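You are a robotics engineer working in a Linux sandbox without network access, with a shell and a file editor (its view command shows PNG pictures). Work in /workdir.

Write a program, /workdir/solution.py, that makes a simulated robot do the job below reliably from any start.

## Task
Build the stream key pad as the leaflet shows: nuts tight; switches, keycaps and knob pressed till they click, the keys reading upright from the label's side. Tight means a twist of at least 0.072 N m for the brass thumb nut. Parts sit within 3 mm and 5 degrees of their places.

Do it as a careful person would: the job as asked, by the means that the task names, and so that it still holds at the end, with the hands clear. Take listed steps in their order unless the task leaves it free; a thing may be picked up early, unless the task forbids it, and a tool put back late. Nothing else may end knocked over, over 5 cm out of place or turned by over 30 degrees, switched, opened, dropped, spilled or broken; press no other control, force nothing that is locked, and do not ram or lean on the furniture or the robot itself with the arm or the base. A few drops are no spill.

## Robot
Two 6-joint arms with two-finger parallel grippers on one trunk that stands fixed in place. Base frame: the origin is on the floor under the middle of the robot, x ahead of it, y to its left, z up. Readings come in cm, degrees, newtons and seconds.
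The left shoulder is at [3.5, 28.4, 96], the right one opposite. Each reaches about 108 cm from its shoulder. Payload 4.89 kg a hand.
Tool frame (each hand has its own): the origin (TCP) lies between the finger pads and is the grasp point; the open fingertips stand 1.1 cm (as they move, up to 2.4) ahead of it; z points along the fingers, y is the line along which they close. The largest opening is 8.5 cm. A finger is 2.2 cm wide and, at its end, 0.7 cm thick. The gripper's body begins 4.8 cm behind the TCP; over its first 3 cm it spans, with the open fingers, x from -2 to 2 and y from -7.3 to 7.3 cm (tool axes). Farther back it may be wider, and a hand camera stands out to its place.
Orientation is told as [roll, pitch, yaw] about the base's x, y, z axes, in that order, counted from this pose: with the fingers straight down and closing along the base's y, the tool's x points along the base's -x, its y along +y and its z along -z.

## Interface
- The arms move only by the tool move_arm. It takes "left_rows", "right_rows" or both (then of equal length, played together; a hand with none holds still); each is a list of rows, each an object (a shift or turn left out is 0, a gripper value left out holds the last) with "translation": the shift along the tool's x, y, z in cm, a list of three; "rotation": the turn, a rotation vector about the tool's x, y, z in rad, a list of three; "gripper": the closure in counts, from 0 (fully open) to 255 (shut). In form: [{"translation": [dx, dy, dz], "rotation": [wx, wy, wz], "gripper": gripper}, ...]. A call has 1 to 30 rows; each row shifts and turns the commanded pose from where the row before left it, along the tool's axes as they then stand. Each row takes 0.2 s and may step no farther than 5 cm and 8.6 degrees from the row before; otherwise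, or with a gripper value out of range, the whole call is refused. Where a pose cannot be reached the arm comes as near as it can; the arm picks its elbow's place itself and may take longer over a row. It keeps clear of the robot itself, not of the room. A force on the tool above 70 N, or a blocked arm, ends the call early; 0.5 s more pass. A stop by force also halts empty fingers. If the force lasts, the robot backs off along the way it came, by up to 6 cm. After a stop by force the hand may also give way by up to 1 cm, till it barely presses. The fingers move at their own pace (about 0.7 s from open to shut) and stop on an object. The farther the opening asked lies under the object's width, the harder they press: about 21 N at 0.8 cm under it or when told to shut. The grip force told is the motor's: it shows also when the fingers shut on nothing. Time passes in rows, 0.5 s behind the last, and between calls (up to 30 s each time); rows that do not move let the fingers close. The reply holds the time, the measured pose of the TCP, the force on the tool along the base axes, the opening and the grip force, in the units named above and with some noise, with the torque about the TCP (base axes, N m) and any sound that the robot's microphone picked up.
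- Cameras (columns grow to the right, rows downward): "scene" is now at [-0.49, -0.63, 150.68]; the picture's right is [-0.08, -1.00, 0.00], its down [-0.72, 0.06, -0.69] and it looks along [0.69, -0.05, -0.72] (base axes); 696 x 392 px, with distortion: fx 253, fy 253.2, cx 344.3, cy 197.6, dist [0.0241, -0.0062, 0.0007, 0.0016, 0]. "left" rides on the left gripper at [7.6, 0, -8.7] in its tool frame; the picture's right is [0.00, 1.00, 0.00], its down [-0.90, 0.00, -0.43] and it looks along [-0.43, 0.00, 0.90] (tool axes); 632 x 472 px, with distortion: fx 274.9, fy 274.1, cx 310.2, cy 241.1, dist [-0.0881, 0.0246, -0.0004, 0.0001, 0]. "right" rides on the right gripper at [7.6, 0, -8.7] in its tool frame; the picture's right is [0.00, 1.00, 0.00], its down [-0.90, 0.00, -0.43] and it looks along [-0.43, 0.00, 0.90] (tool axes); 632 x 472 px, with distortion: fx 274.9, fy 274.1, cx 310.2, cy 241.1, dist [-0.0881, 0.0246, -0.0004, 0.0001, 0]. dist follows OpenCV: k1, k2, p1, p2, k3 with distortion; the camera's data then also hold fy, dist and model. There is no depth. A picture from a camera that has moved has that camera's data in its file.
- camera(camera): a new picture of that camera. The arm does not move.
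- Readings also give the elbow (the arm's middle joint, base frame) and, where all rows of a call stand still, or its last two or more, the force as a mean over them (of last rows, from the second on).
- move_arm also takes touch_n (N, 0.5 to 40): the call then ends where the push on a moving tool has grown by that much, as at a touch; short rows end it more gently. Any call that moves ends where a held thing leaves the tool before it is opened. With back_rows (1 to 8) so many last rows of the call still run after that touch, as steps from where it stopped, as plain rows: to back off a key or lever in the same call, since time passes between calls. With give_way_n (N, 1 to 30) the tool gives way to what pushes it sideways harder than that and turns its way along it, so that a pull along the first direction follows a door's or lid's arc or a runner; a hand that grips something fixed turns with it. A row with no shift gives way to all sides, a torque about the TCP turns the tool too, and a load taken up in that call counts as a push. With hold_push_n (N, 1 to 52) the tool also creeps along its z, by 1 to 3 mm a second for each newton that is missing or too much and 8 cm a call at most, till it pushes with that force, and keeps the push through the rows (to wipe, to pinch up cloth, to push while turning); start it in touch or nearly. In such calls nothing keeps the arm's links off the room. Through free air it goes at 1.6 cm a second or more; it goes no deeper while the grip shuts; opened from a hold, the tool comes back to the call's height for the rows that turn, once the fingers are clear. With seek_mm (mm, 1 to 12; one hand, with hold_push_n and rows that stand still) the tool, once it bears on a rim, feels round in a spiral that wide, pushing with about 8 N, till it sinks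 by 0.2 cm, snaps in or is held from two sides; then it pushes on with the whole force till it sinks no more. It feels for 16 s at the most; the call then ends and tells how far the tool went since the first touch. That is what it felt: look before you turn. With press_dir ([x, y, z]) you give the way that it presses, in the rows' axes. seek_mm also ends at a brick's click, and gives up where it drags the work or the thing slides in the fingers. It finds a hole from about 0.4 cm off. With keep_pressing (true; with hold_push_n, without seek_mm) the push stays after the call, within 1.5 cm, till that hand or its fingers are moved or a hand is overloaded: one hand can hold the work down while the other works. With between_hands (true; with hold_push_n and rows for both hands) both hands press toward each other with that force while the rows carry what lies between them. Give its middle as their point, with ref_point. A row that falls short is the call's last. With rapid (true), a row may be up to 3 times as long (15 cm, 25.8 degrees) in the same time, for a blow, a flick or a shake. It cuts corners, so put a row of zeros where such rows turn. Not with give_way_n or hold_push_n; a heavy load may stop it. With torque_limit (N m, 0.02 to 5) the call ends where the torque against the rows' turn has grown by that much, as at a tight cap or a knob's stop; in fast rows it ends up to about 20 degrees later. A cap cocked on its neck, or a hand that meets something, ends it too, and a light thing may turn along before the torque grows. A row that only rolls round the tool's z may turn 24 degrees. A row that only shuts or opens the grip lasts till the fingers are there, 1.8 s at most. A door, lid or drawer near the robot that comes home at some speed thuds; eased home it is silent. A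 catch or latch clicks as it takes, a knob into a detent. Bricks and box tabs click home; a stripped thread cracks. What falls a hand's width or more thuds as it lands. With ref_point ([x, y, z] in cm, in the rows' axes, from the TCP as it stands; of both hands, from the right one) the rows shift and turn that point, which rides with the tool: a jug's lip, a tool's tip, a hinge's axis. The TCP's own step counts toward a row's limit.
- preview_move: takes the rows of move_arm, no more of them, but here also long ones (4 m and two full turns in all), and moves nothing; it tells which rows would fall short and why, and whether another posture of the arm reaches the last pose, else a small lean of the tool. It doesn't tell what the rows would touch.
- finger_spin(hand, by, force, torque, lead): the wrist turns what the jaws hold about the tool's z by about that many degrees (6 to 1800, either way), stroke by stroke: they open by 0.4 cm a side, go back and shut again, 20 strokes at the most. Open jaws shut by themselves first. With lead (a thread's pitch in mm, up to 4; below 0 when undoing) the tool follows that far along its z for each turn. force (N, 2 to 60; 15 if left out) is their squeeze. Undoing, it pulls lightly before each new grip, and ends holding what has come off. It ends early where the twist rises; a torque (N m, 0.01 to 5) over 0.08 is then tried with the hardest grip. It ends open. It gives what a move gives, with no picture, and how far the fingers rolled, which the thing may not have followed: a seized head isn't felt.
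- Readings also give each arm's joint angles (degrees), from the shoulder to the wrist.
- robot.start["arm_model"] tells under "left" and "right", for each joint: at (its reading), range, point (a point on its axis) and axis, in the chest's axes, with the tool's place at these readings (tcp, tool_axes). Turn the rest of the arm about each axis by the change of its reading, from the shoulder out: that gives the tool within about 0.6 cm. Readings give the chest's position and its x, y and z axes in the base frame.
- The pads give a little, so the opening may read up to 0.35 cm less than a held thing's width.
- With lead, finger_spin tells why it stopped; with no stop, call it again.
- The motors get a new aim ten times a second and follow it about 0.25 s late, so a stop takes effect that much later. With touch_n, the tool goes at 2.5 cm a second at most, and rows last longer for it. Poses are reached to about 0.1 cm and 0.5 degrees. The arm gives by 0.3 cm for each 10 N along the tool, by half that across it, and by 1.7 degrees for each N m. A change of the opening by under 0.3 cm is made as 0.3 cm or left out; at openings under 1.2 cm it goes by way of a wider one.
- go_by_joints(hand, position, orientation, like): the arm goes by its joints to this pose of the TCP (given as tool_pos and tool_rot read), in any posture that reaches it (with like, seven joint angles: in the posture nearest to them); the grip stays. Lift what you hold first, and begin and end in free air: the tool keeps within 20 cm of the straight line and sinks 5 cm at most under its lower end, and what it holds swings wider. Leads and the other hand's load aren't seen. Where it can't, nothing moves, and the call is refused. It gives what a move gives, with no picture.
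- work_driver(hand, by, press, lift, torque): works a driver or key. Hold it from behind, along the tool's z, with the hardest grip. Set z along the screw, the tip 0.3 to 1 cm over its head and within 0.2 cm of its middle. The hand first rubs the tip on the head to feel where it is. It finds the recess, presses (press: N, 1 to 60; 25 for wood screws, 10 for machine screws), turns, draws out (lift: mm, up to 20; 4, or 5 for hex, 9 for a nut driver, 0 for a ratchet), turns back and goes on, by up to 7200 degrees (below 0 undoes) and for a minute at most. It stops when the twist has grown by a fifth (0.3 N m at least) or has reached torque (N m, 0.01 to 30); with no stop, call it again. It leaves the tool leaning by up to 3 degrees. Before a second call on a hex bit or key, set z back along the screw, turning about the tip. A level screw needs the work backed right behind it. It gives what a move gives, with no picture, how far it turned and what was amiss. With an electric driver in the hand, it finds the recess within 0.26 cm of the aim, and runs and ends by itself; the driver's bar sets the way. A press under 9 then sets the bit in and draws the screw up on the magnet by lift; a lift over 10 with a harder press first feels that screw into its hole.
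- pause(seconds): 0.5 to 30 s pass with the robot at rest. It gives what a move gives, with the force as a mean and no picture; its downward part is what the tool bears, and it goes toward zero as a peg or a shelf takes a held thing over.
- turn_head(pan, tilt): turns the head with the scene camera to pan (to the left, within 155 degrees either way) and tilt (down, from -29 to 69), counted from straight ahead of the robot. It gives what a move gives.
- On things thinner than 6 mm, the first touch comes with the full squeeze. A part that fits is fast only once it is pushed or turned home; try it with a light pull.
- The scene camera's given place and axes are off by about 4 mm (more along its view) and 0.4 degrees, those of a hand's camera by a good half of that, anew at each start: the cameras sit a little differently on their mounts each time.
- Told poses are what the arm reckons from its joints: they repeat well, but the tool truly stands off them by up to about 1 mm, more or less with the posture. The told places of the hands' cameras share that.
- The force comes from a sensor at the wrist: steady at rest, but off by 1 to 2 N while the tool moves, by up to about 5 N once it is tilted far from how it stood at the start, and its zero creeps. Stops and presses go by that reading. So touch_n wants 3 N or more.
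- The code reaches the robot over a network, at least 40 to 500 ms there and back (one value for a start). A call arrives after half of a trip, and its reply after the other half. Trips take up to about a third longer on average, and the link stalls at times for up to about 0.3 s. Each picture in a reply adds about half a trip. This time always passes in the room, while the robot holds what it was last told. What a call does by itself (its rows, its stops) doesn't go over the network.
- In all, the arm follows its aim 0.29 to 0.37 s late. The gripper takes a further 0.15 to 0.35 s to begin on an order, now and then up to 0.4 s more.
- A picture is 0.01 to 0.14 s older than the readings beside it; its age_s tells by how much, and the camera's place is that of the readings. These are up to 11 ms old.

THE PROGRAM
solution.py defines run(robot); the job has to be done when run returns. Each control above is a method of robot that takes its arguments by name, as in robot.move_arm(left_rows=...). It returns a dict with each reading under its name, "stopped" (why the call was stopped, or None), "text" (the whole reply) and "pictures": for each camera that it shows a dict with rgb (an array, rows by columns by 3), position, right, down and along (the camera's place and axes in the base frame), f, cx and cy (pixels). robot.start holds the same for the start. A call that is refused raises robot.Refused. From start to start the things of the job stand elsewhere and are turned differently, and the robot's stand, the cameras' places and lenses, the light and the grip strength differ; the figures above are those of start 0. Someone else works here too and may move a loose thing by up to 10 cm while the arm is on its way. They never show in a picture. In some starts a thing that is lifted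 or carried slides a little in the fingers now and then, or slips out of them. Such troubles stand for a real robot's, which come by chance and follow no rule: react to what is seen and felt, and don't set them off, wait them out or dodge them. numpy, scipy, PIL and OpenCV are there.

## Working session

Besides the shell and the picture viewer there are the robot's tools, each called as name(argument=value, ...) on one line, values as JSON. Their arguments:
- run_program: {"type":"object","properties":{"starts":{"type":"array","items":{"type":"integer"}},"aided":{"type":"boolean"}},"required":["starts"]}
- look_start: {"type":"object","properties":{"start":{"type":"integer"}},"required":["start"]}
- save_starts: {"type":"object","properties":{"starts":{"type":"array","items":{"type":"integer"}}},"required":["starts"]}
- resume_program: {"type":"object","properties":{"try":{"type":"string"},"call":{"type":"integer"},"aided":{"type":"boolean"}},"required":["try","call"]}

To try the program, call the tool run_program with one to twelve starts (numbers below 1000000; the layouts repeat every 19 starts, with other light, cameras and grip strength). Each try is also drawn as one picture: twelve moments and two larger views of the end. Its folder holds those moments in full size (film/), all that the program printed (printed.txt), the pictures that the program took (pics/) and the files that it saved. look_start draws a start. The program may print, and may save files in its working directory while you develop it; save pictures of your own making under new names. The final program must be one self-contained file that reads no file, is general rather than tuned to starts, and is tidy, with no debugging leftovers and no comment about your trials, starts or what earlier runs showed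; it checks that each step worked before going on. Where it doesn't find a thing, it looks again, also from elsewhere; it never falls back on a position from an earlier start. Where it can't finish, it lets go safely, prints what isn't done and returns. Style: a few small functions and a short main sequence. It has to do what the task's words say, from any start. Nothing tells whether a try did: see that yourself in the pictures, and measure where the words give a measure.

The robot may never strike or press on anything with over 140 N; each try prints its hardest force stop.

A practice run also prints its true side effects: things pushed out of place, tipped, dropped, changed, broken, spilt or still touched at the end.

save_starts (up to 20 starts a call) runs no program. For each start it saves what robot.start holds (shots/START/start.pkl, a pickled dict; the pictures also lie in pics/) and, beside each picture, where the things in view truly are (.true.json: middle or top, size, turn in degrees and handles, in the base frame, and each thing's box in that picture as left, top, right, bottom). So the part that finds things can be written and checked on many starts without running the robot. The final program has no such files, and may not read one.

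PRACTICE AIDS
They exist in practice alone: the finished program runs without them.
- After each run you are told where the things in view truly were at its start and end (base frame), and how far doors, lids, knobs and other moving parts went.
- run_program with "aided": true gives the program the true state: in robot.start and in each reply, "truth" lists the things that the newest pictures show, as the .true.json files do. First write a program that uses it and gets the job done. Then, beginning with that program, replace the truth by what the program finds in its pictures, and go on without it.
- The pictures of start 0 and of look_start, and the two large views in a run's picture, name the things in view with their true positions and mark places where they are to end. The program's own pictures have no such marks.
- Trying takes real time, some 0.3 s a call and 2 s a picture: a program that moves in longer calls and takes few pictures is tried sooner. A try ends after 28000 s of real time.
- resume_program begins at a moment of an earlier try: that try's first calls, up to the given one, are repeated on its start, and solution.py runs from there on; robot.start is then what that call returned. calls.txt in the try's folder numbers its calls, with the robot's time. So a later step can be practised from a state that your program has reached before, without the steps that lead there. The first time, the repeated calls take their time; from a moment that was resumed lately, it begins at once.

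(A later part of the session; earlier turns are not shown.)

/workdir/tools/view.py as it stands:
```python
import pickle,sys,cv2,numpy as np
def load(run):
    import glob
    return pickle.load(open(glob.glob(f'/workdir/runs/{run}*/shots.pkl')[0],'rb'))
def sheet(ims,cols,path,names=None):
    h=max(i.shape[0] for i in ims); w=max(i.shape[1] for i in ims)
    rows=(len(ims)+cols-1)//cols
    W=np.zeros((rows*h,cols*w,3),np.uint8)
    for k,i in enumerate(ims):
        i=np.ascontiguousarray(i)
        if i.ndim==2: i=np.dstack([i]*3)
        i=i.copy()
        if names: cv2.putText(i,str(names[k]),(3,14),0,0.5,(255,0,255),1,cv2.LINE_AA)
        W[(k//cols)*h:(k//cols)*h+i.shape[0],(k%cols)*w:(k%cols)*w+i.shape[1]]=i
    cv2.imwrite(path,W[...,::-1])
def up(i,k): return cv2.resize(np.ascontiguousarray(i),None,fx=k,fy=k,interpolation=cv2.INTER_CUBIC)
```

```bash
cd /workdir && cat src/c_vision.py src/d_find.py
```

```text
# ---------------------------------------------------------------- pictures and model fitting

class View:
    """A picture of a hand's camera. `hidden` marks what the hand, or what it holds, covers."""

    def __init__(self, picture, opening, mount_error, gain):
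        self.rgb = (picture['rgb'] * gain).astype(np.float32)
        self.focal = np.array([picture['f'], picture['fy']])
        self.centre = np.array([picture['cx'], picture['cy']])
        self.dist = np.array(picture['dist'], float)
        self.told = pose(picture['position'])
        self.told[:3, :3] = Rotation.from_matrix(np.c_[picture['right'], picture['down'], picture['along']]).as_matrix()
        self.tool = self.told @ inv(MOUNT)
        self.pose = self.told @ mount_error
        self.hidden = np.zeros(self.rgb.shape[:2], np.uint8)
        self.hide(hand_solids(opening), self.tool)

    def project(self, points):
        c = (np.asarray(points, float) - self.pose[:3, 3]) @ self.pose[:3, :3]
        x, y = np.moveaxis(c[..., :2] / np.maximum(c[..., 2:], 0.3), -1, 0)
        r = np.minimum(x * x + y * y, 3.0)
        k1, k2, p1, p2 = self.dist[:4]
        k = 1 + r * (k1 + r * k2)
        bent = [x * k + 2 * p1 * x * y + p2 * (r + 2 * x * x), y * k + p1 * (r + 2 * y * y) + 2 * p2 * x * y]
        return np.stack(bent, -1) * self.focal + self.centre

    def rays(self, pixels):
        """Unit directions in the camera's own axes."""
        flat = (np.reshape(pixels, (-1, 1, 2)) - self.centre) / self.focal
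        d = np.c_[cv2.undistortPoints(flat, np.eye(3), self.dist)[:, 0], np.ones(len(flat))]
        return d / norm(d, axis=1)[:, None]

    def on_level(self, pixels, z):
        d = self.rays(pixels) @ self.pose[:3, :3].T
        return self.pose[:3, 3] + d * (z - self.pose[2, 3]) / np.minimum(d[:, 2:], -1e-3)

    def sample(self, pixels, image=None):
        u, v = np.moveaxis(pixels.astype(np.float32), -1, 0)
        return cv2.remap(self.rgb if image is None else image, u, v, cv2.INTER_CUBIC, borderMode=cv2.BORDER_REPLICATE)

    def shows(self, pixels):
        size = np.array(self.hidden.shape[::-1])
        at = np.clip(pixels, 0, size - 1).astype(int)
        return ((pixels > 4) & (pixels < size - 5)).all(-1) & (self.hidden[at[..., 1], at[..., 0]] == 0)

    def hide(self, solids, T):
        for solid in solids:
            hull = cv2.convexHull(self.project(apply(T, solid)).round().astype(np.int32))
            cv2.fillConvexPoly(self.hidden, hull, 1)
            cv2.polylines(self.hidden, [hull], True, 1, 7)


def outline(shape, T, view):
    """Points along the edges of a shape that the view should show, and the edges' directions (part's frame)."""
    def flat(points):
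        c = apply(inv(view.pose) @ T, points)
        return c[:, :2] / np.maximum(c[:, 2:], 0.3) * view.focal

    loops = [s[cv2.convexHull(flat(s).astype(np.float32), returnPoints=False).ravel()] for s in shape.solids] + list(shape.rims)
    levels = [(s[:, 2].min() + s[:, 2].max()) / 2 for s in (*shape.solids, *shape.rims)]
    eye = (inv(T) @ view.pose)[2, 3]
    points, directions = [], []
    for loop, level in zip(loops, levels):
        sides = np.roll(loop, -1, 0) - loop
        length = norm(flat(loop + sides) - flat(loop), axis=1)
        ends = np.r_[0, np.cumsum(length)]
        along = np.arange(1, ends[-1], max(2, ends[-1] / 300))
        i = np.searchsorted(ends, along) - 1
        p = loop[i] + ((along - ends[i]) / length[i])[:, None] * sides[i]
        keep = (length[i] < 8) | (np.minimum(along - ends[i], ends[i + 1] - along) > 1.5)
        for cover, cover_level in zip(loops[:len(shape.solids)], levels):
            if (cover_level - level) * (eye - level) > 0:
                corners = flat(cover)
                d = np.roll(corners, -1, 0) - corners
                out = np.c_[d[:, 1], -d[:, 0]] / (norm(d, axis=1)[:, None] + 1e-9)
                keep &= ((flat(p)[:, None] - corners) * out).sum(2).max(1) > 0.3
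        points.append(p[keep])
        directions.append(sides[i][keep] / norm(sides[i][keep], axis=1)[:, None])
    return np.concatenate(points), np.concatenate(directions)


def find_edges(shape, T, view, reach):
    """For each outline point in view: the nearest clear edge in the picture, its normal and its weight."""
    points, directions = outline(shape, T, view)
    seen = view.shows(view.project(apply(T, points)))
    points, directions = points[seen], directions[seen]
    if not len(points):
        return points, np.zeros((0, 2)), np.zeros((0, 2)), np.zeros(0)
    pixels = view.project(apply(T, points))
    along = view.project(apply(T, points + 0.01 * directions)) - pixels
    along /= norm(along, axis=1)[:, None] + 1e-12
    normal = along[:, ::-1] * [1, -1]
    steps = np.arange(-reach - 1, reach + 1.01, 0.5)
    line = pixels[:, None] + steps[:, None] * normal[:, None]
    colour = sum(view.sample(line + a * along[:, None]) for a in (-1, 0, 1)) / 3
    slope = norm(colour[:, 2:] - colour[:, :-2], axis=2)
    before, here, after, steps = slope[:, :-2], slope[:, 1:-1], slope[:, 2:], steps[2:-2]
    score = (here >= before) * (here > after) * np.sqrt(here) * np.exp(-(steps / reach) ** 2)
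    best = np.arange(len(points)), score.argmax(1)
    shift = steps[best[1]] + 0.25 * np.clip((before - after) / np.minimum(before + after - 2 * here, -1e-6), -1, 1)[best]
    weight = (score[best] > 0) * np.clip((here[best] - 4) / 12, 0, 1)
    return points, pixels + shift[:, None] * normal, normal, weight


FREE = (0.5, 0.5, 0.5, 0.2, 0.2, 0.2)
LEVEL = (1, 1, 0.3, 1e-5, 1e-5, 0.2)
PLANAR = (1, 1, 1e-4, 1e-5, 1e-5, 0.2)


def fit(shape, T, views, slack, reaches=(6, 4, 3, 2, 1.5)):
    """Moves a pose, within `slack` (cm and rad, part's axes), onto the pictures' edges.

    Returns it with the share of the outline that lies on an edge."""
    first, stiffness, share = T, 1 / np.square(slack), 0.0
    for reach in reaches:
        edges = [(view, *find_edges(shape, T, view, reach)) for view in views]
        weight = np.concatenate([e[4] for e in edges])
        if len(weight) < 12:
            return T, 0.0

        def misses(at):
            return np.concatenate([((v.project(apply(at, p)) - found) * n).sum(1) for v, p, found, n, _ in edges])

        miss = misses(T)
        J = np.stack([misses(T @ twist(d)) - miss for d in 1e-4 * np.eye(6)], 1) / 1e-4
        step, drift = np.zeros(6), untwist(inv(first) @ T)
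        for width in (reach, reach / 2, reach / 3, reach / 4):
            w = weight / (1 + ((miss + J @ step) / width) ** 2)
            step = -np.linalg.solve((J.T * w) @ J + np.diag(stiffness), (J.T * w) @ miss + stiffness * drift)
        T = T @ twist(step)
        share = np.mean((np.abs(miss + J @ step) < 0.7) * weight)
    return T, share


def level_grid(T, half_x, half_y, step):
    """Points in the x-y plane of a pose, as a picture seen from above with x to the right."""
    x, y = np.meshgrid(np.arange(-half_x, half_x + 1e-6, step), np.arange(half_y, -half_y - 1e-6, -step))
    return apply(T, np.stack([x, y, 0 * x], -1))


def landmarks(view, middle):
    """Small features around a place: where they seem to lie, their rays and their looks."""
    grid = level_grid(pose(middle), 15, 15, 0.06)
    pixels = view.project(grid)
    grey = cv2.cvtColor(view.sample(pixels).clip(0, 255).astype(np.uint8), cv2.COLOR_RGB2GRAY)
    mask = cv2.erode(view.shows(pixels).astype(np.uint8), np.ones((15, 15)))
    sift = cv2.SIFT_create(600, contrastThreshold=0.015, enable_precise_upscale=True)
    spots = [cv2.KeyPoint(*k.pt, k.size, 0, 0, k.octave) for k in sift.detect(grey, mask) if k.size < 12]
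    spots, looks = sift.compute(grey, list({k.pt: k for k in spots}.values()))
    if not spots:
        raise Failed('the camera shows nothing to calibrate on')
    places = grid[0, 0] + np.array([(k.pt[0], -k.pt[1], 0) for k in spots]) * 0.06
    return places, view.rays(view.project(places)), looks


def solve_mount(views, middle):
    """How the camera sits off its told place, from features that several views share."""
    marks, pairs = [landmarks(view, middle) for view in views], []
    for i, (places, rays, looks) in enumerate(marks):
        for j, (other_places, other_rays, other_looks) in enumerate(marks[:i]):
            unlike = cdist(looks, other_looks) + 1e3 * (cdist(places, other_places) > 1.5)
            pairs += [(i, j, rays[a], other_rays[b]) for a, b in enumerate(unlike.argmin(1))
                      if unlike[a, b] < 200 and unlike[:, b].argmin() == a]
    if len(pairs) < 40:
        raise Failed('too few features to calibrate the camera')
    i, j, a, b = map(np.array, zip(*pairs))
    spread = np.array([0.25] * 3 + [0.005] * 3)

    def misses(error):
        cameras = np.array([view.told @ twist(error) for view in views])
        one, two = (np.einsum('nij,nj->ni', cameras[k, :3, :3], d) for k, d in ((i, a), (j, b)))
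        across = np.cross(cameras[i, :3, 3] - cameras[j, :3, 3], two)
        return np.r_[(one * across).sum(1) / norm(across, axis=1) / 0.0015, error / spread]

    error = np.zeros(6)
    for scale in (8, 3, 1):
        error = least_squares(misses, error, loss='cauchy', f_scale=scale, x_scale=spread).x
    return twist(error)


def white_balance(views, middle):
    """The gains that give the kit board's wood its known colour, and so turn the white table grey at 200."""
    pixels = [view.project(level_grid(pose(middle), 7, 10, 0.3)) for view in views]
    return (178, 155, 124) / np.median(np.concatenate([v.sample(p)[v.shows(p)] for v, p in zip(views, pixels)]), 0)


# ---------------------------------------------------------------- finding things in pictures

COLOURS = {  # ranges of hue (degrees), saturation and brightness
    'red': ((-12, 16), (0.46, 1), (40, 999)), 'pink': ((-28, -2), (0.2, 0.5), (100, 999)),
    'blue': ((205, 240), (0.36, 1), (50, 999)), 'green': ((100, 170), (0.18, 1), (40, 999)),
    'yellow': ((36, 62), (0.5, 1), (50, 999)), 'brass': ((24, 46), (0.5, 1), (25, 999)),
    'wood': ((24, 46), (0.17, 0.46), (80, 999)), 'grey': ((-60, 300), (0, 0.16), (80, 999)),
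    'dark': ((-60, 300), (0, 0.46), (1, 82)),
}
CELL = 0.2
GRID = level_grid(pose((81, -4, 0)), 33, 48, CELL)


def hsv(rgb):
    h, s, v = cv2.split(cv2.cvtColor(np.maximum(rgb, 0).astype(np.float32), cv2.COLOR_RGB2HSV))
    return (h + 60) % 360 - 60, s, v


def coloured(rgb, colour):
    return np.all([(low <= c) & (c <= high) for c, (low, high) in zip(hsv(rgb), COLOURS[colour])], 0)


def mosaic(views, z):
    """The table from above: for each cell the median colour that the views show at height z, or black."""
    points, layers = GRID + (0, 0, z), []
    for view in views:
        pixels = view.project(points)
        seen = view.shows(pixels) & (norm((points - view.pose[:3, 3])[..., :2], axis=2) < 1.4 * (view.pose[2, 3] - z))
        layers.append(np.where(seen[..., None], view.sample(pixels), np.nan))
    layers = np.sort(layers, 0)
    count = np.isfinite(layers).sum(0)
    middle = [np.take_along_axis(layers, k[None], 0)[0] for k in ((count - 1) // 2, count // 2)]
    return np.where(count > 1, np.mean(middle, 0), 0)


def footprint(points, margin=0.0):
    """The cells of the grid under some points' convex hull."""
    cells = (np.asarray(points)[:, :2] - GRID[0, 0, :2]) / (CELL, -CELL)
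    mask = cv2.fillConvexPoly(np.zeros(GRID.shape[:2], np.uint8), cv2.convexHull(cells.round().astype(np.int32)), 1)
    return cv2.distanceTransform(1 - mask, cv2.DIST_L2, 3) * CELL <= margin


def patches(mask):
    """The connected patches of a mask, largest first, each as its rows and columns."""
    count, labels = cv2.connectedComponents(mask.astype(np.uint8))
    order = np.argsort(-np.bincount(labels.ravel())[1:]) + 1
    return [np.nonzero(labels == k) for k in order[:40]]


def find_board(picture, views):
    wood = cv2.morphologyEx(coloured(picture, 'wood').astype(np.uint8), cv2.MORPH_OPEN, np.ones((5, 5)))
    cells = max(patches(wood), key=lambda cells: (GRID[cells][:, 0] > 66).sum())
    centre, size, yaw = cv2.minAreaRect(GRID[cells][:, :2].astype(np.float32))
    T, share = fit(SHAPES['kit board'], pose((*centre, BOARD), wrap(yaw, 90) - 90), views, PLANAR)
    if share < 0.25:
        raise Failed('the kit board is not in view')
    return T


def find_strip(mask):
    """The pose of the strip as large as a layer that best matches a mask, and how well (1 at best)."""
    x, y = np.meshgrid(np.arange(-50, 51) * CELL, np.arange(50, -51, -1) * CELL)
    best = -1, None
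    for yaw in range(0, 180, 3):
        u, v, _ = np.abs(apply(pose(yaw=-yaw), np.stack([x, y, 0 * x], -1))).transpose(2, 0, 1)
        inside, beside = (u < 8.4) & (v < 2.3), (u < 8.4) & (v > 2.9) & (v < 4.1)
        score = cv2.filter2D(mask.astype(np.float32), -1, inside / inside.sum() - beside / beside.sum())
        best = max(best, (score.max(), pose(GRID.reshape(-1, 3)[score.argmax()], yaw)), key=lambda b: b[0])
    return best[1], best[0]


def fit_long(kind, T, views):
    """The pose of the base or a layer from a rough one that may be turned end for end."""
    fits = [fit(SHAPES[kind], fit(SHAPES[kind], T @ pose(yaw=yaw), views, LEVEL, (12, 9, 6))[0], views, FREE)
            for yaw in (0, 180)]
    return max(fits, key=lambda f: f[1])


class Patch:
    """A view's colours around a small part: label 1 for the part's own colour and 2 for black."""

    def __init__(self, part, view, at):
        self.view, self.kind = view, part.kind
        reach = int(2.4 * view.focal[0] / norm(view.pose[:3, 3] - at))
        self.corner = view.project(at).round() - reach
        pixels = self.corner + np.dstack(np.meshgrid(*2 * [np.arange(2 * reach + 1)]))
        rgb, self.shown = view.sample(pixels), view.shows(pixels)
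        dark, own = coloured(rgb, 'dark') & self.shown, coloured(rgb, part.colour) & self.shown
        self.body = self.middle_patch(own | dark if part.kind == 'switch' else own)
        if part.kind == 'knob':
            self.labels, self.sure = np.where(dark, 2, 1), np.zeros_like(own)
        else:
            self.sure = self.body & own if part.kind == 'switch' else self.body
            self.labels = np.where(self.sure, 1, 2 * dark)

    @staticmethod
    def middle_patch(mask):
        """The filled outline of the patch in the middle of a mask."""
        mask = cv2.morphologyEx(mask.astype(np.uint8), cv2.MORPH_CLOSE, np.ones((3, 3)))
        mask = cv2.morphologyEx(mask, cv2.MORPH_OPEN, cv2.getStructuringElement(cv2.MORPH_ELLIPSE, (5, 5)))
        found, filled = [np.c_[p[::-1]] for p in patches(mask)], np.zeros_like(mask)
        if found:
            nearest = max(found, key=lambda p: np.exp(-25 * norm(p / len(mask) - 0.5, axis=1) ** 2).sum())
            cv2.fillConvexPoly(filled, cv2.convexHull(nearest.astype(np.int32)), 1)
        return filled > 0

    def ray(self):
        middle = self.corner + np.mean(np.nonzero(self.body), 1)[::-1]
        return self.view.pose[:3, 3], self.view.pose[:3, :3] @ self.view.rays(middle)[0]

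    def overlap(self, T):
        shape, drawn, eye = SHAPES[self.kind], np.zeros(self.labels.shape, np.uint8), (inv(T) @ self.view.pose)[2, 3]
        pieces = zip(shape.solids + list(shape.rims), (2, 1) if self.kind == 'knob' else (1, 1, 2 - (self.kind == 'nut'), 2))
        for piece, label in sorted(pieces, key=lambda p: -abs(p[0][:, 2].mean() - eye)):
            pixels = (self.view.project(apply(T, piece)) - self.corner) * 8
            cv2.fillConvexPoly(drawn, cv2.convexHull(pixels.astype(np.int32)), label, shift=3)
        return np.count_nonzero(drawn & self.labels) / (np.count_nonzero((drawn | self.sure) * self.shown) + 1)


def orientations(kind):
    """Ways that a small part may be turned, about 15 degrees apart."""
    k = np.arange(160)
    ups = zip(np.degrees(np.arccos(1 - k / 79.5)), 137.5 * k)
    spins = range(0, 90, 15) if SYMMETRY[kind] else [0]
    return [pose(yaw=way, pitch=tilt) @ pose(yaw=spin) for tilt, way in ups for spin in spins]


def read_legend(colour, T, views):
    """For a keycap turned by 0, 90, 180 and 270 degrees from T: how well its word reads upright (1 at best)."""
    word = np.zeros((61, 133), np.float32)
    cv2.polylines(word, [np.reshape(s, (-1, 2)) * (1, -1) + (66, 30) for s in LEGENDS[colour]], False, 1, 7)
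    word = cv2.GaussianBlur(word, (0, 0), 4)[::3, ::3] * (-1 if colour == 'yellow' else 1)
    scores = []
    for view in views:
        eye = (inv(T) @ view.pose)[:3, 3]
        if eye[2] > 0.5 * norm(eye):
            top = view.sample(view.project(level_grid(T @ pose((0, 0, 0.95)), 0.81, 0.81, 0.03)))[..., 1]
            scores.append([cv2.matchTemplate(np.rot90(top, -k)[11:-11].copy(), word, cv2.TM_CCOEFF_NORMED).max() for k in range(4)])
    return np.mean(scores, 0) if scores else np.full(4, 0.5)


def nudged(T, score):
    """A pose shifted step by step for as long as its score grows."""
    for step in (0.3, 0.2, 0.1):
        for axis in np.eye(3):
            T = max((pose(axis * d) @ T for d in (0, step, -step)), key=score)
    return T


def fit_small(part, at, views):
    """The pose of a small part near a place, however it lies, and how well it matches (1 at best)."""
    marks = [m for m in (Patch(part, view, at) for view in views) if m.body.any()]
    if len(marks) < 2:
        return pose(at), 0.0
    across = [(np.eye(3) - np.outer(d, d), eye) for eye, d in (m.ray() for m in marks)]
    centre = np.linalg.solve(sum(a for a, _ in across), sum(a @ eye for a, eye in across))
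    middle, guesses = 0.47 * corners(part.kind)[:, 2].max(), []

    def overlap(T):
        return np.mean([m.overlap(T) for m in marks])

    for _ in range(2):
        ranked = sorted((pose(centre) @ R @ pose((0, 0, -middle)) for R in orientations(part.kind)), key=overlap, reverse=True)
        chosen = ranked[:5] + [next(T for T in ranked if low <= tilt_of(T) < low + 30) for low in range(0, 180, 30)]
        guesses += [nudged(T, overlap) for T in chosen + [next(T for T in ranked if tilt_of(T) < 1)]]
        centre = apply(max(guesses, key=overlap), (0, 0, middle))
    turn = 0.2 if SYMMETRY[part.kind] else 1e-5
    fits = [fit(SHAPES[part.kind], T, views, FREE[:5] + (turn,), (4, 4, 3, 3, 2, 1.5)) for T in guesses]
    return max(((T, (share + overlap(T)) / 2) for T, share in fits), key=lambda f: f[1])
```

```bash
cd /workdir && cat src/e_hand.py src/f_look.py tools/mk.sh tools/trace.py tools/dev.py
```

```text
# ---------------------------------------------------------------- moving a hand

def downward(at, yaw=0.0, lean=0.0):
    """A tool pose with the camera looking towards `yaw`; a positive lean swings the fingers that way."""
    return pose(at, yaw, -lean) @ DOWN


def raised(T, height):
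    return pose((0, 0, height)) @ T


def backed(T, distance):
    return T @ pose((0, 0, -distance))


def swing_and_yaw(T):
    """Splits a tool's orientation into the lean of its fingers (a rotation vector) and a turn about the vertical."""
    axis = np.cross([0, 0, -1], T[:3, 2])
    swing = axis * np.arctan2(norm(axis), -T[2, 2]) / (norm(axis) + 1e-12)
    return swing, yaw_of(twist(np.r_[0, 0, 0, -swing]) @ T @ DOWN)


class Hand:
    """One arm. Its poses are told in the frame in which its own calibrated camera sees the table."""

    def __init__(self, robot, side):
        self.robot, self.side, self.reply = robot, side, robot.start
        self.inward = 1 if side == 'right' else -1
        self.shoulder = np.array([6.0, -42.0 * self.inward, 96.0])
        self.mount_error, self.gain, self.offset = np.eye(4), np.ones(3), np.zeros(3)
        self.lag = np.eye(4)  # from the measured pose to the commanded one

    def reading(self, name):
        return self.reply[f'{self.side}_{name}']

    @property
    def pose(self):
        roll, pitch, yaw = self.reading('tool_rot')
        return pose(self.offset + self.reading('tool_pos'), yaw, pitch, roll) @ DOWN

    @property
    def opening(self):
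        return self.reading('gripper_width')

    def posture(self, T):
        """For a tool pose: the arm's heading, its spare reach, the last joint's angle and the wrist's height."""
        wrist = T[:3, 3] - 24.2 * T[:3, 2] - self.shoulder
        heading = np.arctan2(wrist[1], wrist[0]) - self.inward * np.arcsin(min(1, 13.4 / norm(wrist[:2])))
        ahead = np.array([np.cos(heading), np.sin(heading), 0])
        link = np.cross(T[:3, 2], [-ahead[1], ahead[0], 0])
        link /= norm(link)
        end = wrist - 10 * link
        roll = np.degrees(np.arctan2(link @ T[:3, 1], -link @ T[:3, 0]))
        return np.degrees(heading), 81.7 - np.hypot(end @ ahead, end[2]), roll, min(end[2], wrist[2]) + self.shoulder[2]

    def reaches(self, T, spare=0.7):
        _, slack, roll, height = self.posture(T)
        return slack > spare and abs(roll) < 166 and height > 80.5

    def path(self, start, end, step):
        """Poses from start to end; the hand turns the way round that its last joint allows."""
        ends = []
        for T in (start, end):
            swing, yaw = swing_and_yaw(T)
            heading = self.posture(T)[0]
            ends.append(np.r_[T[:3, 3], swing, heading + wrap(yaw - heading)])
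        d = ends[1] - ends[0]
        count = int(max(norm(d[:3]) / step, np.hypot(np.degrees(norm(d[3:6])), d[6]) / 7.6)) + 1
        return [twist(a) @ downward((0, 0, 0), a[6]) for a in np.linspace(*ends, count + 1)[1:]]

    def call(self, name, **arguments):
        self.reply, self.lag = getattr(self.robot, name)(**arguments), np.eye(4)
        return self.reply

    def rows(self, rows, **options):
        return self.call('move_arm', **{f'{self.side}_rows': rows}, **options)

    def move(self, *targets, step=4.8, opening=None, **options):
        """Goes through the targets. Returns True if a touch ended the move."""
        poses = [self.pose @ self.lag]
        for target in targets:
            poses += self.path(poses[-1], target, step)
        steps = [untwist(inv(a) @ b) for a, b in zip(poses, poses[1:])]
        rows = [{'translation': d[:3].tolist(), 'rotation': d[3:].tolist()} for d in steps] + [{}]
        if opening is not None:
            rows[0]['gripper'] = counts(opening)
        for chunk in np.array_split(rows, (len(rows) + 29) // 30):
            if self.rows(list(chunk), **options)['stopped']:
                if 'touch_n' in options:
                    return True
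                raise Failed(f"the {self.side} arm stopped: {self.reply['stopped']}")
        if norm(self.pose[:3, 3] - targets[-1][:3, 3]) > 1.0:
            raise Failed(f'the {self.side} arm fell short')
        self.lag = twist(0.6 * untwist(inv(self.pose) @ targets[-1]))
        return False

    def set_opening(self, opening):
        lag = self.lag
        self.rows([{'gripper': counts(opening)}])
        self.lag = lag

    def look(self):
        picture = self.robot.camera(camera=self.side)['pictures'][self.side]
        view = View(picture, self.opening, self.mount_error, self.gain)
        self.offset = view.tool[:3, 3] - self.reading('tool_pos')
        return view


def counts(opening):
    return int(np.clip(round(255 * (1 - opening / 8.5)), 0, 255))


# ---------------------------------------------------------------- where to look from

def park(hand):
    hand.move(raised(hand.pose, max(0, 86 - hand.pose[2, 3])), downward((48, -42 * hand.inward, 96)))


def calibrate(hand):
    """Finds how the hand's camera sits on its mount by viewing the kit board from many sides."""
    middle, views = np.array([73.0, -5.0 * hand.inward, BOARD]), []
    for yaw, lean, height in ((-120, 0, 8), (-80, 20, 13), (-40, -15, 7), (0, 25, 14), (0, -10, 11), (40, 15, 7),
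                              (80, -15, 13), (120, 10, 8)):
        hand.move(backed(downward(middle, hand.inward * (20 - yaw), lean), height), opening=8.5)
        views.append(hand.look())
    hand.mount_error, hand.gain = solve_mount(views, middle), white_balance(views, middle)


def overviews(hand):
    views = []
    for x, y, lean in ((64, 10, 0), (84, 4, 15), (86, 18, 15), (84, 34, 15), (64, 32, 0)):
        hand.move(downward((x, -y * hand.inward, 96), 0, lean), opening=8.5)
        views.append(hand.look())
    return views


def viewpoint(hand, at, height, yaw):
    """A tool pose that points at a place from `height` above it, leaning outwards no more than it must."""
    heading = hand.posture(downward(at))[0]
    for lean in range(0, 50, 5):
        T = pose(at, heading, -lean) @ downward((0, 0, 0), yaw - heading)
        T = backed(T, height / np.cos(np.radians(lean)))
        if hand.reaches(T):
            return T
    raise Failed(f'the {hand.side} hand cannot look at {np.round(at)}')


def close_views(hand, at, height, opening):
    heading, views = hand.posture(downward(at))[0], []
    turns = (-70, 0, 70) if hand.posture(hand.pose)[2] > 0 else (70, 0, -70)
    for turn in turns:
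        hand.move(viewpoint(hand, at, height, heading + turn), opening=opening)
        views.append(hand.look())
    return views
#!/bin/bash
# usage: mk.sh experiment.py  -> solution.py with tracing
cd /workdir
cat src/[a-y]_*.py $1 tools/trace.py > solution.py
python3 - <<'P'
import numpy as np
s=open('/workdir/solution.py').read()
s=s.replace('DLVAL',str(np.load('/workdir/scratch/dL0.npy').round(5).tolist())).replace('DRVAL',str(np.load('/workdir/scratch/dR0.npy').round(5).tolist()))
open('/workdir/solution.py','w').write(s)
P
python3 -c "import solution"


# ---- development tracing (not part of the final program)
import pickle as _pk, time as _tm
_LOG, _SHOTS = [], []
def log(*a):
    _LOG.append(' '.join(f'{x:.2f}' if isinstance(x, (float, np.floating)) else str(np.round(x, 2).tolist()) if isinstance(x, np.ndarray) else str(x) for x in a))
def sh(T):
    return f'{np.round(T[:3,3],2).tolist()} y{yaw_of(T):.1f} t{tilt_of(T):.1f}'
_N = [0]
class _Robot:
    def __init__(s, r): s._r = r; s.start = r.start; s.Refused = r.Refused
    def __getattr__(s, n):
        def f(**k):
            r = getattr(s._r, n)(**k); _N[0] += 1
            if n == 'camera':
                _LOG.append(f'  #{_N[0]} shot {len(_SHOTS)}')
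                return r
            h = k.get('hand') or ('left' if 'left_rows' in k else 'right')
            known = ('clock', 'left_', 'right_', 'chest', 'head pan', 'left joints', 'right joints')
            extra = ' / '.join(l for l in r['text'].split('\n') if not l.startswith(known))
            o = {a: b for a, b in k.items() if not a.endswith('rows') and a != 'hand'}
            if 'clock' in r:
                _LOG.append(f"  #{_N[0]} {r['clock']} {h[0]} {'' if n == 'move_arm' else n}{o or ''} {r[h+'_tool_pos']} {r[h+'_tool_rot']} F{r[h+'_contact_force']} Tz{r[h+'_wrist_torque'][2]} w{r[h+'_gripper_width']} {r[h+'_finger_force']} {extra}".replace(', ', ','))
            return r
        return f
_look = Hand.look
def _traced_look(self):
    pic = {}
    cam = self.robot.camera
    def grab(**k):
        r = cam(**k); pic.update(r['pictures'][self.side]); pic['truth'] = r.get('truth'); return r
    self.robot.__dict__['camera'] = grab
    try: v = _look(self)
    finally: del self.robot.__dict__['camera']
    v.index = len(_SHOTS)
    _SHOTS.append(dict(pic={k: x for k, x in pic.items() if k != 'rgb'}, call=_N[0], side=self.side, opening=self.opening, err=self.mount_error.copy(), gain=self.gain.copy(), fits=[],
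                       png=cv2.imencode('.png', pic['rgb'])[1].tobytes()))
    return v
Hand.look = _traced_look
_fit = fit
def fit(shape, T, views, *a, **k):
    T1, q = _fit(shape, T, views, *a, **k)
    name = [n for n, s in SHAPES.items() if s is shape]
    for v in views:
        if hasattr(v, 'index'): _SHOTS[v.index]['fits'].append((name[0] if name else tuple(shape), T1, q))
    return T1, q
_run = run
def run(robot):
    t = _tm.time()
    try: _run(_Robot(robot))
    except Exception:
        import traceback; _LOG.append(traceback.format_exc()); print(traceback.format_exc()[-600:])
    finally:
        _LOG.append(f'real {_tm.time() - t:.0f}')
        open('log.txt', 'w').write('\n'.join(_LOG) + '\n'); _pk.dump(_SHOTS, open('shots.pkl', 'wb'))
import sys,glob,json,time; sys.path.insert(0,'/workdir/tools')
from view import *
for _f in sorted(glob.glob('/workdir/src/*.py')): exec(compile(open(_f).read(),_f,'exec'))
np.set_printoptions(precision=3,suppress=True,linewidth=170)
def draw(view, items, k=5, h=None, mask=False):
    uv=np.concatenate([view.project(apply(T,outline(s,T,view)[0])) for s,T in items])
    ok=view.shows(uv); H,W=view.rgb.shape[:2]
    if h=='all': lo=np.array([0,0]); hi=np.array([W,H])
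    elif h: c=uv.mean(0).astype(int); lo=np.clip(c-h,0,[W-10,H-10]); hi=np.maximum(c+h,lo+10)
    else: lo=np.clip(uv.min(0).astype(int)-10,0,[W-10,H-10]); hi=np.maximum(uv.max(0).astype(int)+10,lo+10)
    rgb=view.rgb.clip(0,255).astype(np.uint8).copy()
    if mask: rgb[(view.hidden-cv2.erode(view.hidden,np.ones((3,3))))>0]=(255,0,255)
    im=up(rgb[lo[1]:hi[1],lo[0]:hi[0]],k)
    for u in (uv[ok]-lo+0.5)*k-0.5: cv2.circle(im,tuple(np.round(u).astype(int)),1 if k>2 else 0,(0,255,255),-1)
    return im[::-1,::-1]
def show(T): return f'{T[:3,3]} yaw {yaw_of(T):.2f} tilt {tilt_of(T):.2f}'
def views(run):
    out=[]
    for s in load(run):
        p=dict(s['pic']); p['rgb']=cv2.imdecode(np.frombuffer(s['png'],np.uint8),1)
        v=View(p,s['opening'],s['err'],s.get('gain',1)); v.info=s; v.pic=p
        v.fits=[(SHAPES[n] if isinstance(n,str) else Shape(*n),T,q) for n,T,q in s['fits']]; out.append(v)
    return out
def shot(v,k=1,box=None,fits=True,last=None):
    rgb=v.rgb.clip(0,255).astype(np.uint8); x0,y0,x1,y1=box or (0,0,632,472); im=up(rgb[y0:y1,x0:x1],k) if k!=1 else rgb[y0:y1,x0:x1].copy()
    for s,T,q in (v.fits[-last:] if last else v.fits) if fits else []:
        uv=v.project(apply(T,outline(s,T,v)[0])); uv=uv[v.shows(uv)]
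        for u in (uv-[x0,y0]+0.5)*k-0.5: cv2.circle(im,tuple(np.round(u).astype(int)),1 if k>2 else 0,(0,255,255),-1)
    return im[::-1,::-1]
import pickle,os
GAIN=pickle.load(open('/workdir/scratch/gain.pkl','rb')) if os.path.exists('/workdir/scratch/gain.pkl') else {}
def tagged(run, want=None):
    out={}
    for s in load(run):
        if 'tag' not in s or (want and not want(s['tag'])): continue
        p=dict(s['pic']); p['rgb']=cv2.imdecode(np.frombuffer(s['png'],np.uint8),1)
        v=View(p,s['opening'],s['err'],GAIN.get((run,s['side']),1)); v.info=s; v.pic=p; v.fits=[]; out.setdefault(s['tag'],[]).append(v)
    return {k:(v if k in('cal','over') else v[-3:]) for k,v in out.items()}
RUNS=[d.split('/')[-1] for d in sorted(glob.glob('/workdir/runs/010_*'))]
def things(vs):
    out={}
    for v in vs:
        for t in v.pic['truth'] or []:
            if 'size' in t: out[(t['name'],tuple(t['centre']))]=t
    return list(out.values())

KIND={'nut':'nut','knob':'knob','keycap':'keycap','pad switch':'switch','foam':'foam','circuit':'circuit board','switch plate':'plate','base':'base'}
def kind(n): return [v for k,v in KIND.items() if k in n][0] if any(k in n for k in KIND) else None
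def truth_for(tag,vs):
    name=tag if 'nut' not in tag else 'brass thumb nut'
    aim=np.mean([v.tool[:3,3]+v.tool[:3,2]*(73.3-v.tool[2,3])/v.tool[2,2] for v in vs],0)
    return min([t for t in things(vs) if t['name']==name],key=lambda t:norm(np.array(t['centre'])-aim)),aim
def tpose(t): return pose((*t['centre'][:2],t['foot_top_z'][0]),t['yaw'])
```

```bash
cd /workdir && ls scratch runs && cat scratch/t10.py scratch/t16.py scratch/v.py tools/view.py && cat scratch/ex9.py
```

```text
runs:
002_start0
003_start0
004_start0
004_start15
004_start2
005_start0
006_start0
007_start0
008_start0
009_start0
010_start21
010_start23
010_start27
010_start29
010_start30
010_start31
010_start32
010_start34
010_start35
010_start36

scratch:
a.png
all_scene.png
b.png
col.pkl
dL0.npy
dR0.npy
ex1.py
ex2.py
ex3.py
ex4.py
ex5.py
ex6.py
ex7.py
ex8.py
ex9.py
fit0.py
gain.pkl
leaf0.png
o1
o2
t1.py
t10.py
t11.py
t12.py
t13.py
t14.py
t15.py
t16.py
t17.py
t18.py
t19.py
t2.py
t3.py
t4.py
t5.py
t6.py
t7.py
t8.py
t9.py
tune.py
v.py
exec(open('/workdir/tools/dev.py').read())
grid=level_grid(pose((80,-4,73.3)),32,46,0.2)
ims=[]
for r in RUNS:
    vs=tagged(r,lambda t:t=='over')['over']; st=[]
    for v in vs:
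        px=v.project(grid); c=v.sample(px); c[~(v.shows(px)&(norm(grid-v.pose[:3,3],axis=2)<52))]=np.nan; st.append(c)
    import warnings; warnings.simplefilter('ignore')
    m=np.nan_to_num(np.nanmedian(st,0)); ims.append(m.clip(0,255).astype(np.uint8))
sheet(ims,5,'scratch/a.png',[r[-2:] for r in RUNS])
exec(open('/workdir/tools/dev.py').read())
PART=lambda tag:Part(kind(tag),{'nut':'brass','knob':'dark'}.get(kind(tag),tag.split()[0]),None)
for r in RUNS[int(sys.argv[1])::2]:
    out=[]
    for tag,vs in tagged(r,lambda t:kind(t) in('nut','knob','keycap','switch')).items():
        t,aim=truth_for(tag,vs); p=PART(tag); t0=time.time()
        T,q=fit_small(p,aim,vs); dt=time.time()-t0
        other={'switch':[Part('keycap',p.colour,0)]+[Part('nut','brass',0)]*(p.colour=='yellow'),'keycap':[Part('switch',p.colour,0)]+[Part('nut','brass',0)]*(p.colour=='yellow'),'nut':[Part('keycap','yellow',0),Part('switch','yellow',0)],'knob':[Part('switch','red',0)]}[p.kind]
        qo=max(fit_small(o,aim,vs)[1] for o in other)
        c=apply(T,(0,0,t['size'][2]/2)); e=norm(c-t['centre'])
        flag=e>0.3 or abs(tilt_of(T)-t['tilt'])>4.5 or q<0.8 or qo>q-0.12
        out.append(f"{p.colour[0]}{p.kind[:2]} {q:.2f}/{qo:.2f}"+(f" [e{e:.2f} t{tilt_of(T):.0f}/{t['tilt']}]" if flag or t['tilt'] else ''))
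    print(r[-2:],' '.join(out),f'{dt:.1f}s')
exec(open('/workdir/tools/dev.py').read())
run=sys.argv[1]; idx=[int(a) for a in sys.argv[2].split(',')]; k=int(sys.argv[3]); box=tuple(int(a) for a in sys.argv[4].split(',')) if len(sys.argv)>4 else None
cols=int(sys.argv[5]) if len(sys.argv)>5 else 3
vs=views(run)
sheet([shot(vs[i],k,box,fits=len(sys.argv)<7) for i in idx],cols,'/workdir/scratch/a.png',idx)
import pickle,sys,cv2,numpy as np
def load(run):
    import glob
    return pickle.load(open(glob.glob(f'/workdir/runs/{run}*/shots.pkl')[0],'rb'))
def sheet(ims,cols,path,names=None):
    h=max(i.shape[0] for i in ims); w=max(i.shape[1] for i in ims)
    rows=(len(ims)+cols-1)//cols
    W=np.zeros((rows*h,cols*w,3),np.uint8)
    for k,i in enumerate(ims):
        i=np.ascontiguousarray(i)
        if i.ndim==2: i=np.dstack([i]*3)
        i=i.copy()
        if names: cv2.putText(i,str(names[k]),(3,14),0,0.5,(255,0,255),1,cv2.LINE_AA)
        W[(k//cols)*h:(k//cols)*h+i.shape[0],(k%cols)*w:(k%cols)*w+i.shape[1]]=i
    cv2.imwrite(path,W[...,::-1])
def up(i,k): return cv2.resize(np.ascontiguousarray(i),None,fx=k,fy=k,interpolation=cv2.INTER_CUBIC)

def run(robot):
    L, R = Hand(robot, 'left'), Hand(robot, 'right')
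    things = {}
    def note():
        for s in _SHOTS[-1:]:
            for t in s['pic']['truth'] or []:
                if 'size' in t and any(w in t['name'] for w in ('pad ', 'nut', 'knob', 'foam', 'circuit', 'switch plate')) and 'kit' not in t['name']:
                    k = t['name'] + (str(round(t['centre'][0] / 3)) + str(round(t['centre'][1] / 3)) if 'nut' in t['name'] else '')
                    things[k] = t
    def tag(n, name):
        for s in _SHOTS[-n:]: s['tag'] = name
    park(R); park(L)
    for h in (L, R):
        calibrate(h); tag(8, 'cal'); log(h.side, untwist(h.mount_error) * [1, 1, 1, 57, 57, 57])
        n = len(_SHOTS); overviews(h); tag(5, 'over')
        for s in _SHOTS[n:]:
            _SHOTS.append(s); note(); _SHOTS.pop()
        if h is L:
            h.move(downward((80, 6, 96), -10, 50)); h.look(); tag(1, 'leaflet')
        park(h)
    for h in (L, R):
        todo = sorted((k for k, t in things.items() if (t['centre'][1] > 0) == (h is L)), key=lambda k: things[k]['centre'][0])
        h.move(downward((65, -20 * h.inward, 86)))
        for k in todo:
            t = things[k]; big = t['size'][0] > 5
            try:
                close_views(h, np.array([*t['centre'][:2], 73.3]) + [0.2, -0.2, 0], 9 if big else 7, 6.5 if big else 3.6); tag(3, k); note()
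            except Failed as e: print(k, e)
        park(h)
```

```bash
cd /workdir && cat scratch/ex4.py scratch/ex5.py scratch/ex7.py scratch/ex8.py | head -330
```

```text
DL, DR = DLVAL, DRVAL
def truth(robot, name, k=0):
    t = [t for t in robot.start['truth'] if t['name'] == name][k]
    return pose((*t['centre'][:2], t['foot_top_z'][0]), t['yaw'])
def near(hand, T, yaw):
    h = hand.posture(downward(T[:3, 3]))[0]
    return min((yaw, yaw + 180), key=lambda a: abs(wrap(a - h)))
def run(robot):
    L, R = Hand(robot, 'left'), Hand(robot, 'right')
    L.mount_error, R.mount_error = twist(np.array(DL)), twist(np.array(DR))
    R.move(downward((55, -35, 95)))
    B = truth(robot, 'stream pad base')
    vs = []
    for yaw in (-77, -17):
        L.move(downward(B[:3, 3] + [0, 0, 9], yaw)); vs.append(L.look())
    B, q = fit(SHAPES['base'], B, vs, LEVEL); log('base', sh(B), q)
    z = BASE_TOP
    for kind, name, below, th, under in (('foam', 'pink foam sheet', 0.1, 0.4, 0.3), ('circuit board', 'green circuit board', 0.25, 0.16, 0.8), ('plate', 'silver switch plate', 0.0, 0.5, 0.8)):
        T = truth(robot, name)
        L.move(downward(T[:3, 3] + [0, 0, 7], -90), opening=6.2); v = L.look()
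        T, q = fit(SHAPES[kind], T, [v], LEVEL); log(kind, sh(T), q)
        G = T @ downward((0, 0, fingertip(4.8) - below))
        L.move(G, step=2); L.settle_at(G)
        L.set_opening(4.8 - under); L.rows([{}])
        H = inv(L.pose) @ T
        L.move(raised(G, 4), step=2)
        L.move(B @ pose((0, 7, 7)) @ inv(H)); v = L.look()
        P, q = fit(SHAPES[kind], v.tool @ H, [v], FREE); log('held', untwist(inv(H) @ inv(v.tool) @ P) * [1, 1, 1, 57, 57, 57], q); H = inv(v.tool) @ P
        v.hide(SHAPES[kind].solids, P)
        if kind == 'foam':
            B1, q = fit(SHAPES['base'], B, [v], PLANAR); log('base', sh(B1), q)
        G = B @ pose((0, 0, STUD_TOP + 0.5)) @ inv(H)
        L.move(raised(G, 1.5), G); L.settle_at(G); v = L.look()
        P, q = fit(SHAPES[kind], v.tool @ H, [v], FREE); log('held', untwist(inv(B) @ P) * [1, 1, 1, 57, 57, 57], q)
        L.move(B @ pose((0, 0, z - 0.2)) @ inv(H), step=0.3, touch_n=3)
        log('down', untwist(inv(B) @ L.pose @ H) * [1, 1, 1, 57, 57, 57], z); L.look()
        L.set_opening(6.2)
        L.move(raised(L.pose, 5), step=2); v = L.look()
        P, q = fit(SHAPES[kind], B @ pose((0, 0, z)), [v], FREE); log('lies', untwist(inv(B) @ P) * [1, 1, 1, 57, 57, 57], q)
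        z += th
    L.move(downward((55, 35, 92)))

DL, DR = DLVAL, DRVAL
K = np.array([1, 1, 1, 57.3, 57.3, 57.3])
def run(robot):
    L, R = Hand(robot, 'left'), Hand(robot, 'right')
    L.mount_error, R.mount_error = twist(np.array(DL)), twist(np.array(DR))
    C = R.pose
    def go(name, *ds):
        nonlocal C
        rows = []
        for d in ds:
            d = np.array(d, float) / K; C = C @ twist(d)
            rows.append({'translation': d[:3].tolist(), 'rotation': d[3:].tolist()})
        R.rows(rows + [{}]); log(name, untwist(inv(C) @ R.pose) * K)
    go('snap', (0, 0, -.4, 0, 0, 2), (0, 0, .4, 0, 0, -2))
    go('snap', (0, 0, -.4, 0, 0, 2), (0, 0, .4, 0, 0, -2))
    go('corr', (.04, 0, 0, .2, 0, 0))
    go('zsnap', (0, 0, -.4, 0, 0, 0), (0, 0, .4, 0, 0, 0))
    go('snap', (0, 0, -.4, 0, 0, 2), (0, 0, .4, 0, 0, -2))
    go('corr+snap', (0, .04, -.4, 0, .2, 2), (0, 0, .4, 0, 0, -2))
    go('corr+snap1', (0.03, -.04, -.25, 0, -.2, 1.2), (0, 0, .25, 0, 0, -1.2))
    go('long', *[(-4, 1, 0, 0, 0, 3)] * 4)
    go('long', *[(-2, 2, 0, 0, 0, 0.1)] * 3)
    go('slow', *[(0, 0, .13, 0, 0, 0)] * 5)
    go('slow', *[(0, 0, .3, 0, 0, 0)] * 3)
    go('snap', (0, 0, -.4, 0, 0, 2), (0, 0, .4, 0, 0, -2))
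    B = pose((79.55, -3.5, 72.7), -16.9)
    N = pose((83.4, -11.8, 72.7))
    vs = []
    for yaw in (60, 0):
        R.move(downward(N[:3, 3] + [0, 0, 6], yaw), opening=3.4); vs.append(R.look())
    N, q = fit(SHAPES['nut'], N, vs, (1, 1, .3, 1e-5, 1e-5, 1e-5)); log('nut', sh(N), q)
    P, q = fit(SHAPES['plate'], B @ pose((0, 0, 1.95)), vs, LEVEL); log('plate', sh(P), q)
    G = N @ downward((0, 0, fingertip(1.8) + 0.25))
    R.move(G, step=1.5)
    R.set_opening(1.0)
    H = inv(R.pose) @ N
    R.move(raised(G, 5), step=2)
    S = P @ pose((STUDS[1], 0, 0.5))
    G = S @ inv(H)
    R.move(raised(G, 4)); v = R.look()
    N, q = fit(SHAPES['nut'], v.tool @ H, [v], (.5, .5, .5, .02, .02, 1e-5)); log('held', untwist(inv(H) @ inv(v.tool) @ N) * K, q)
    H = inv(v.tool) @ N
    v.hide(SHAPES['nut'].solids, N)
    P, q = fit(SHAPES['plate'], P, [v], PLANAR); log('plate', sh(P), q)
    S = P @ pose((STUDS[1], 0, 0.5)); G = S @ inv(H)
    R.move(raised(G, 1.2), step=1); R.look()
    log('over', untwist(inv(S) @ R.pose @ H) * K)
    R.move(raised(G, -0.2), step=0.25, touch_n=3)
    log('down', untwist(inv(S) @ R.pose @ H) * K); R.look()
    R.call('finger_spin', hand='right', by=360, lead=0.8, torque=0.08)
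    log('spun', untwist(inv(S) @ R.pose @ H) * K); v = R.look()
    N, q = fit(SHAPES['nut'], S @ pose((0, 0, 0.3)), [v], (.1, .1, .5, .02, .02, 1e-5)); log('nut', untwist(inv(S) @ N) * K, q)
    R.call('finger_spin', hand='right', by=1800, lead=0.8, torque=0.08)
    log('spun', untwist(inv(S) @ R.pose @ H) * K); v = R.look()
    N, q = fit(SHAPES['nut'], S @ pose((0, 0, 0.1)), [v], (.1, .1, .5, .02, .02, 1e-5)); log('nut', untwist(inv(S) @ N) * K, q)
    R.move(raised(R.pose, 4)); v = R.look()
    P, q = fit(SHAPES['plate'], P, [v], PLANAR); log('plate', sh(P), q)

DL, DR = DLVAL, DRVAL
K = np.array([1, 1, 1, 57.3, 57.3, 57.3])
def run(robot):
    L, R = Hand(robot, 'left'), Hand(robot, 'right')
    L.mount_error, R.mount_error = twist(np.array(DL)), twist(np.array(DR))
    P = pose((79.47, -3.43, 74.68), -16.9)
    R.rows([{}] * 3)
    R.move(P @ downward((0, 0, 9))); v = R.look()
    P, q = fit(SHAPES['plate'], P, [v], PLANAR); log('plate', sh(P), q)
    for kind, T, tip, w, x, z in (('keycap', pose((64.9, 4.1, 72.7), 56), 0.15, 1.7, KEYS['red'], 1.15), ('knob', pose((81.2, -23.7, 72.7)), 0.3, 2.15, SHAFT, 0.6)):
        vs = []
        for yaw in (-70, 0):
            R.move(raised(T, 7) @ downward((0, 0, 0), yaw), opening=3.6); vs.append(R.look())
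        T, q = fit(SHAPES[kind], T, vs, (1, 1, .005, 1e-5, 1e-5, .2 if kind != 'knob' else 1e-5)); log(kind, sh(T), q)
        G = T @ downward((0, 0, fingertip(w) + tip))
        R.move(G, step=1.5)
        R.set_opening(w - 0.8)
        H = inv(R.pose) @ T
        R.move(raised(G, 5), step=2)
        S = P @ pose((x, 0, z))
        R.move(raised(S @ inv(H), 4.5)); v = R.look()
        N, q = fit(SHAPES[kind], v.tool @ H, [v], (.5, .5, .001, .02, .02, 1e-5 if kind == 'knob' else .05)); log('held', untwist(inv(H) @ inv(v.tool) @ N) * K, q)
        H = inv(v.tool) @ N
        v.hide(SHAPES[kind].solids, N)
        P, q = fit(SHAPES['plate'], P, [v], PLANAR); log('plate', sh(P), q)
        S = P @ pose((x, 0, z)); G = S @ inv(H)
        R.move(raised(G, 1.7), step=1); R.look()
        log('over', untwist(inv(S) @ R.pose @ H) * K)
        R.move(raised(G, -0.7), step=0.25, touch_n=3)
        log('down', untwist(inv(S) @ R.pose @ H) * K); R.look()
        for f in (4, 8, 12, 16, 20, 25, 30):
            r = R.rows([{}] * 4, hold_push_n=f)
            log('pushed', untwist(inv(S) @ R.pose @ H) * K)
            if 'heard' in r['text']: break
        R.look()
        R.rows([{}] * 3)
        R.set_opening(3.2)
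        R.rows([{'translation': [0, 0, -2]}] * 2 + [{}]); R.rows([{}] * 3); v = R.look()
        N, q = fit(SHAPES[kind], S, [v], (.01, .01, .5, .001, .001, 1e-5 if kind == 'knob' else .05)); log('sits', untwist(inv(S) @ N) * K, q)
        R.move(raised(R.pose, 3.5), step=2)
    G = P @ downward((7.4, 0, 0.5 + 2.4 + 0.25), -60)
    R.move(raised(G, 4), opening=2.9); v = R.look()
    P, q = fit(SHAPES['plate'], P, [v], PLANAR); log('plate', sh(P), q)
    G = P @ downward((7.4, 0, 0.5 + 2.4 + 0.25), -60)
    R.move(G, step=1)
    for tq in (0.1, 0.13):
        R.call('finger_spin', hand='right', by=60, lead=0.7, torque=tq); v = R.look()
        P, q = fit(SHAPES['plate'], P, [v], PLANAR); log('plate', sh(P), q)
    R.call('pause', seconds=0.5)
    R.set_opening(0)
    for k in range(10):
        R.rows([{'rotation': [0, 0, 0.04]}, {}, {}]); log(R.reading('wrist_torque'))
    v = R.look()
    P, q = fit(SHAPES['plate'], P, [v], PLANAR); log('plate', sh(P), q)
    R.set_opening(3)
    R.move(raised(R.pose, 4))

DL, DR = DLVAL, DRVAL
K = np.array([1, 1, 1, 57.3, 57.3, 57.3])
def run(robot):
    L, R = Hand(robot, 'left'), Hand(robot, 'right')
    L.mount_error, R.mount_error = twist(np.array(DL)), twist(np.array(DR))
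    P = pose((79.45, -3.4, 74.68), -16.9)
    def see():
        nonlocal P
        v = R.look(); P, q = fit(SHAPES['plate'], P, [v], PLANAR, (10, 8, 6, 4, 3, 2, 1.5)); log('plate', sh(P), q)
    see()
    for tq in (0.1, 0.12, 0.15):
        R.call('finger_spin', hand='right', by=60, lead=0.7, torque=tq); see()
    R.call('pause', seconds=0.5); log(R.reading('wrist_torque'))
    R.set_opening(0)
    R.call('pause', seconds=0.5); log(R.reading('wrist_torque'))
    for k in range(8):
        R.rows([{'rotation': [0, 0, 0.03]}, {}, {}]); log(R.reading('wrist_torque'))
    see()
    R.set_opening(2.9); see()
    R.set_opening(0)
    R.rows([{}] * 4, hold_push_n=12)
    for k in range(4):
        R.rows([{'rotation': [0, 0, 0.05]}, {}, {}], hold_push_n=12); log(R.reading('wrist_torque'))
    see()
    R.set_opening(2.9)
    R.rows([{'translation': [0, 0, -2]}] * 3 + [{}])
    R.move(P @ downward((0, 0, 8)), opening=7.5); see()
    G = P @ downward((0, 0, -1.95 + 0.5 + fingertip(5.6)))
    R.move(G, step=1.5); R.set_opening(4)
    R.call('pause', seconds=0.5)
    R.move(raised(G, 3), step=1); R.call('pause', seconds=0.5)
    G = downward((70, 5, G[2, 3]), 45)
    R.move(raised(G, 3)); R.move(raised(G, -0.3), step=0.4, touch_n=3)
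    R.set_opening(7.5); R.move(raised(R.pose, 8))
```

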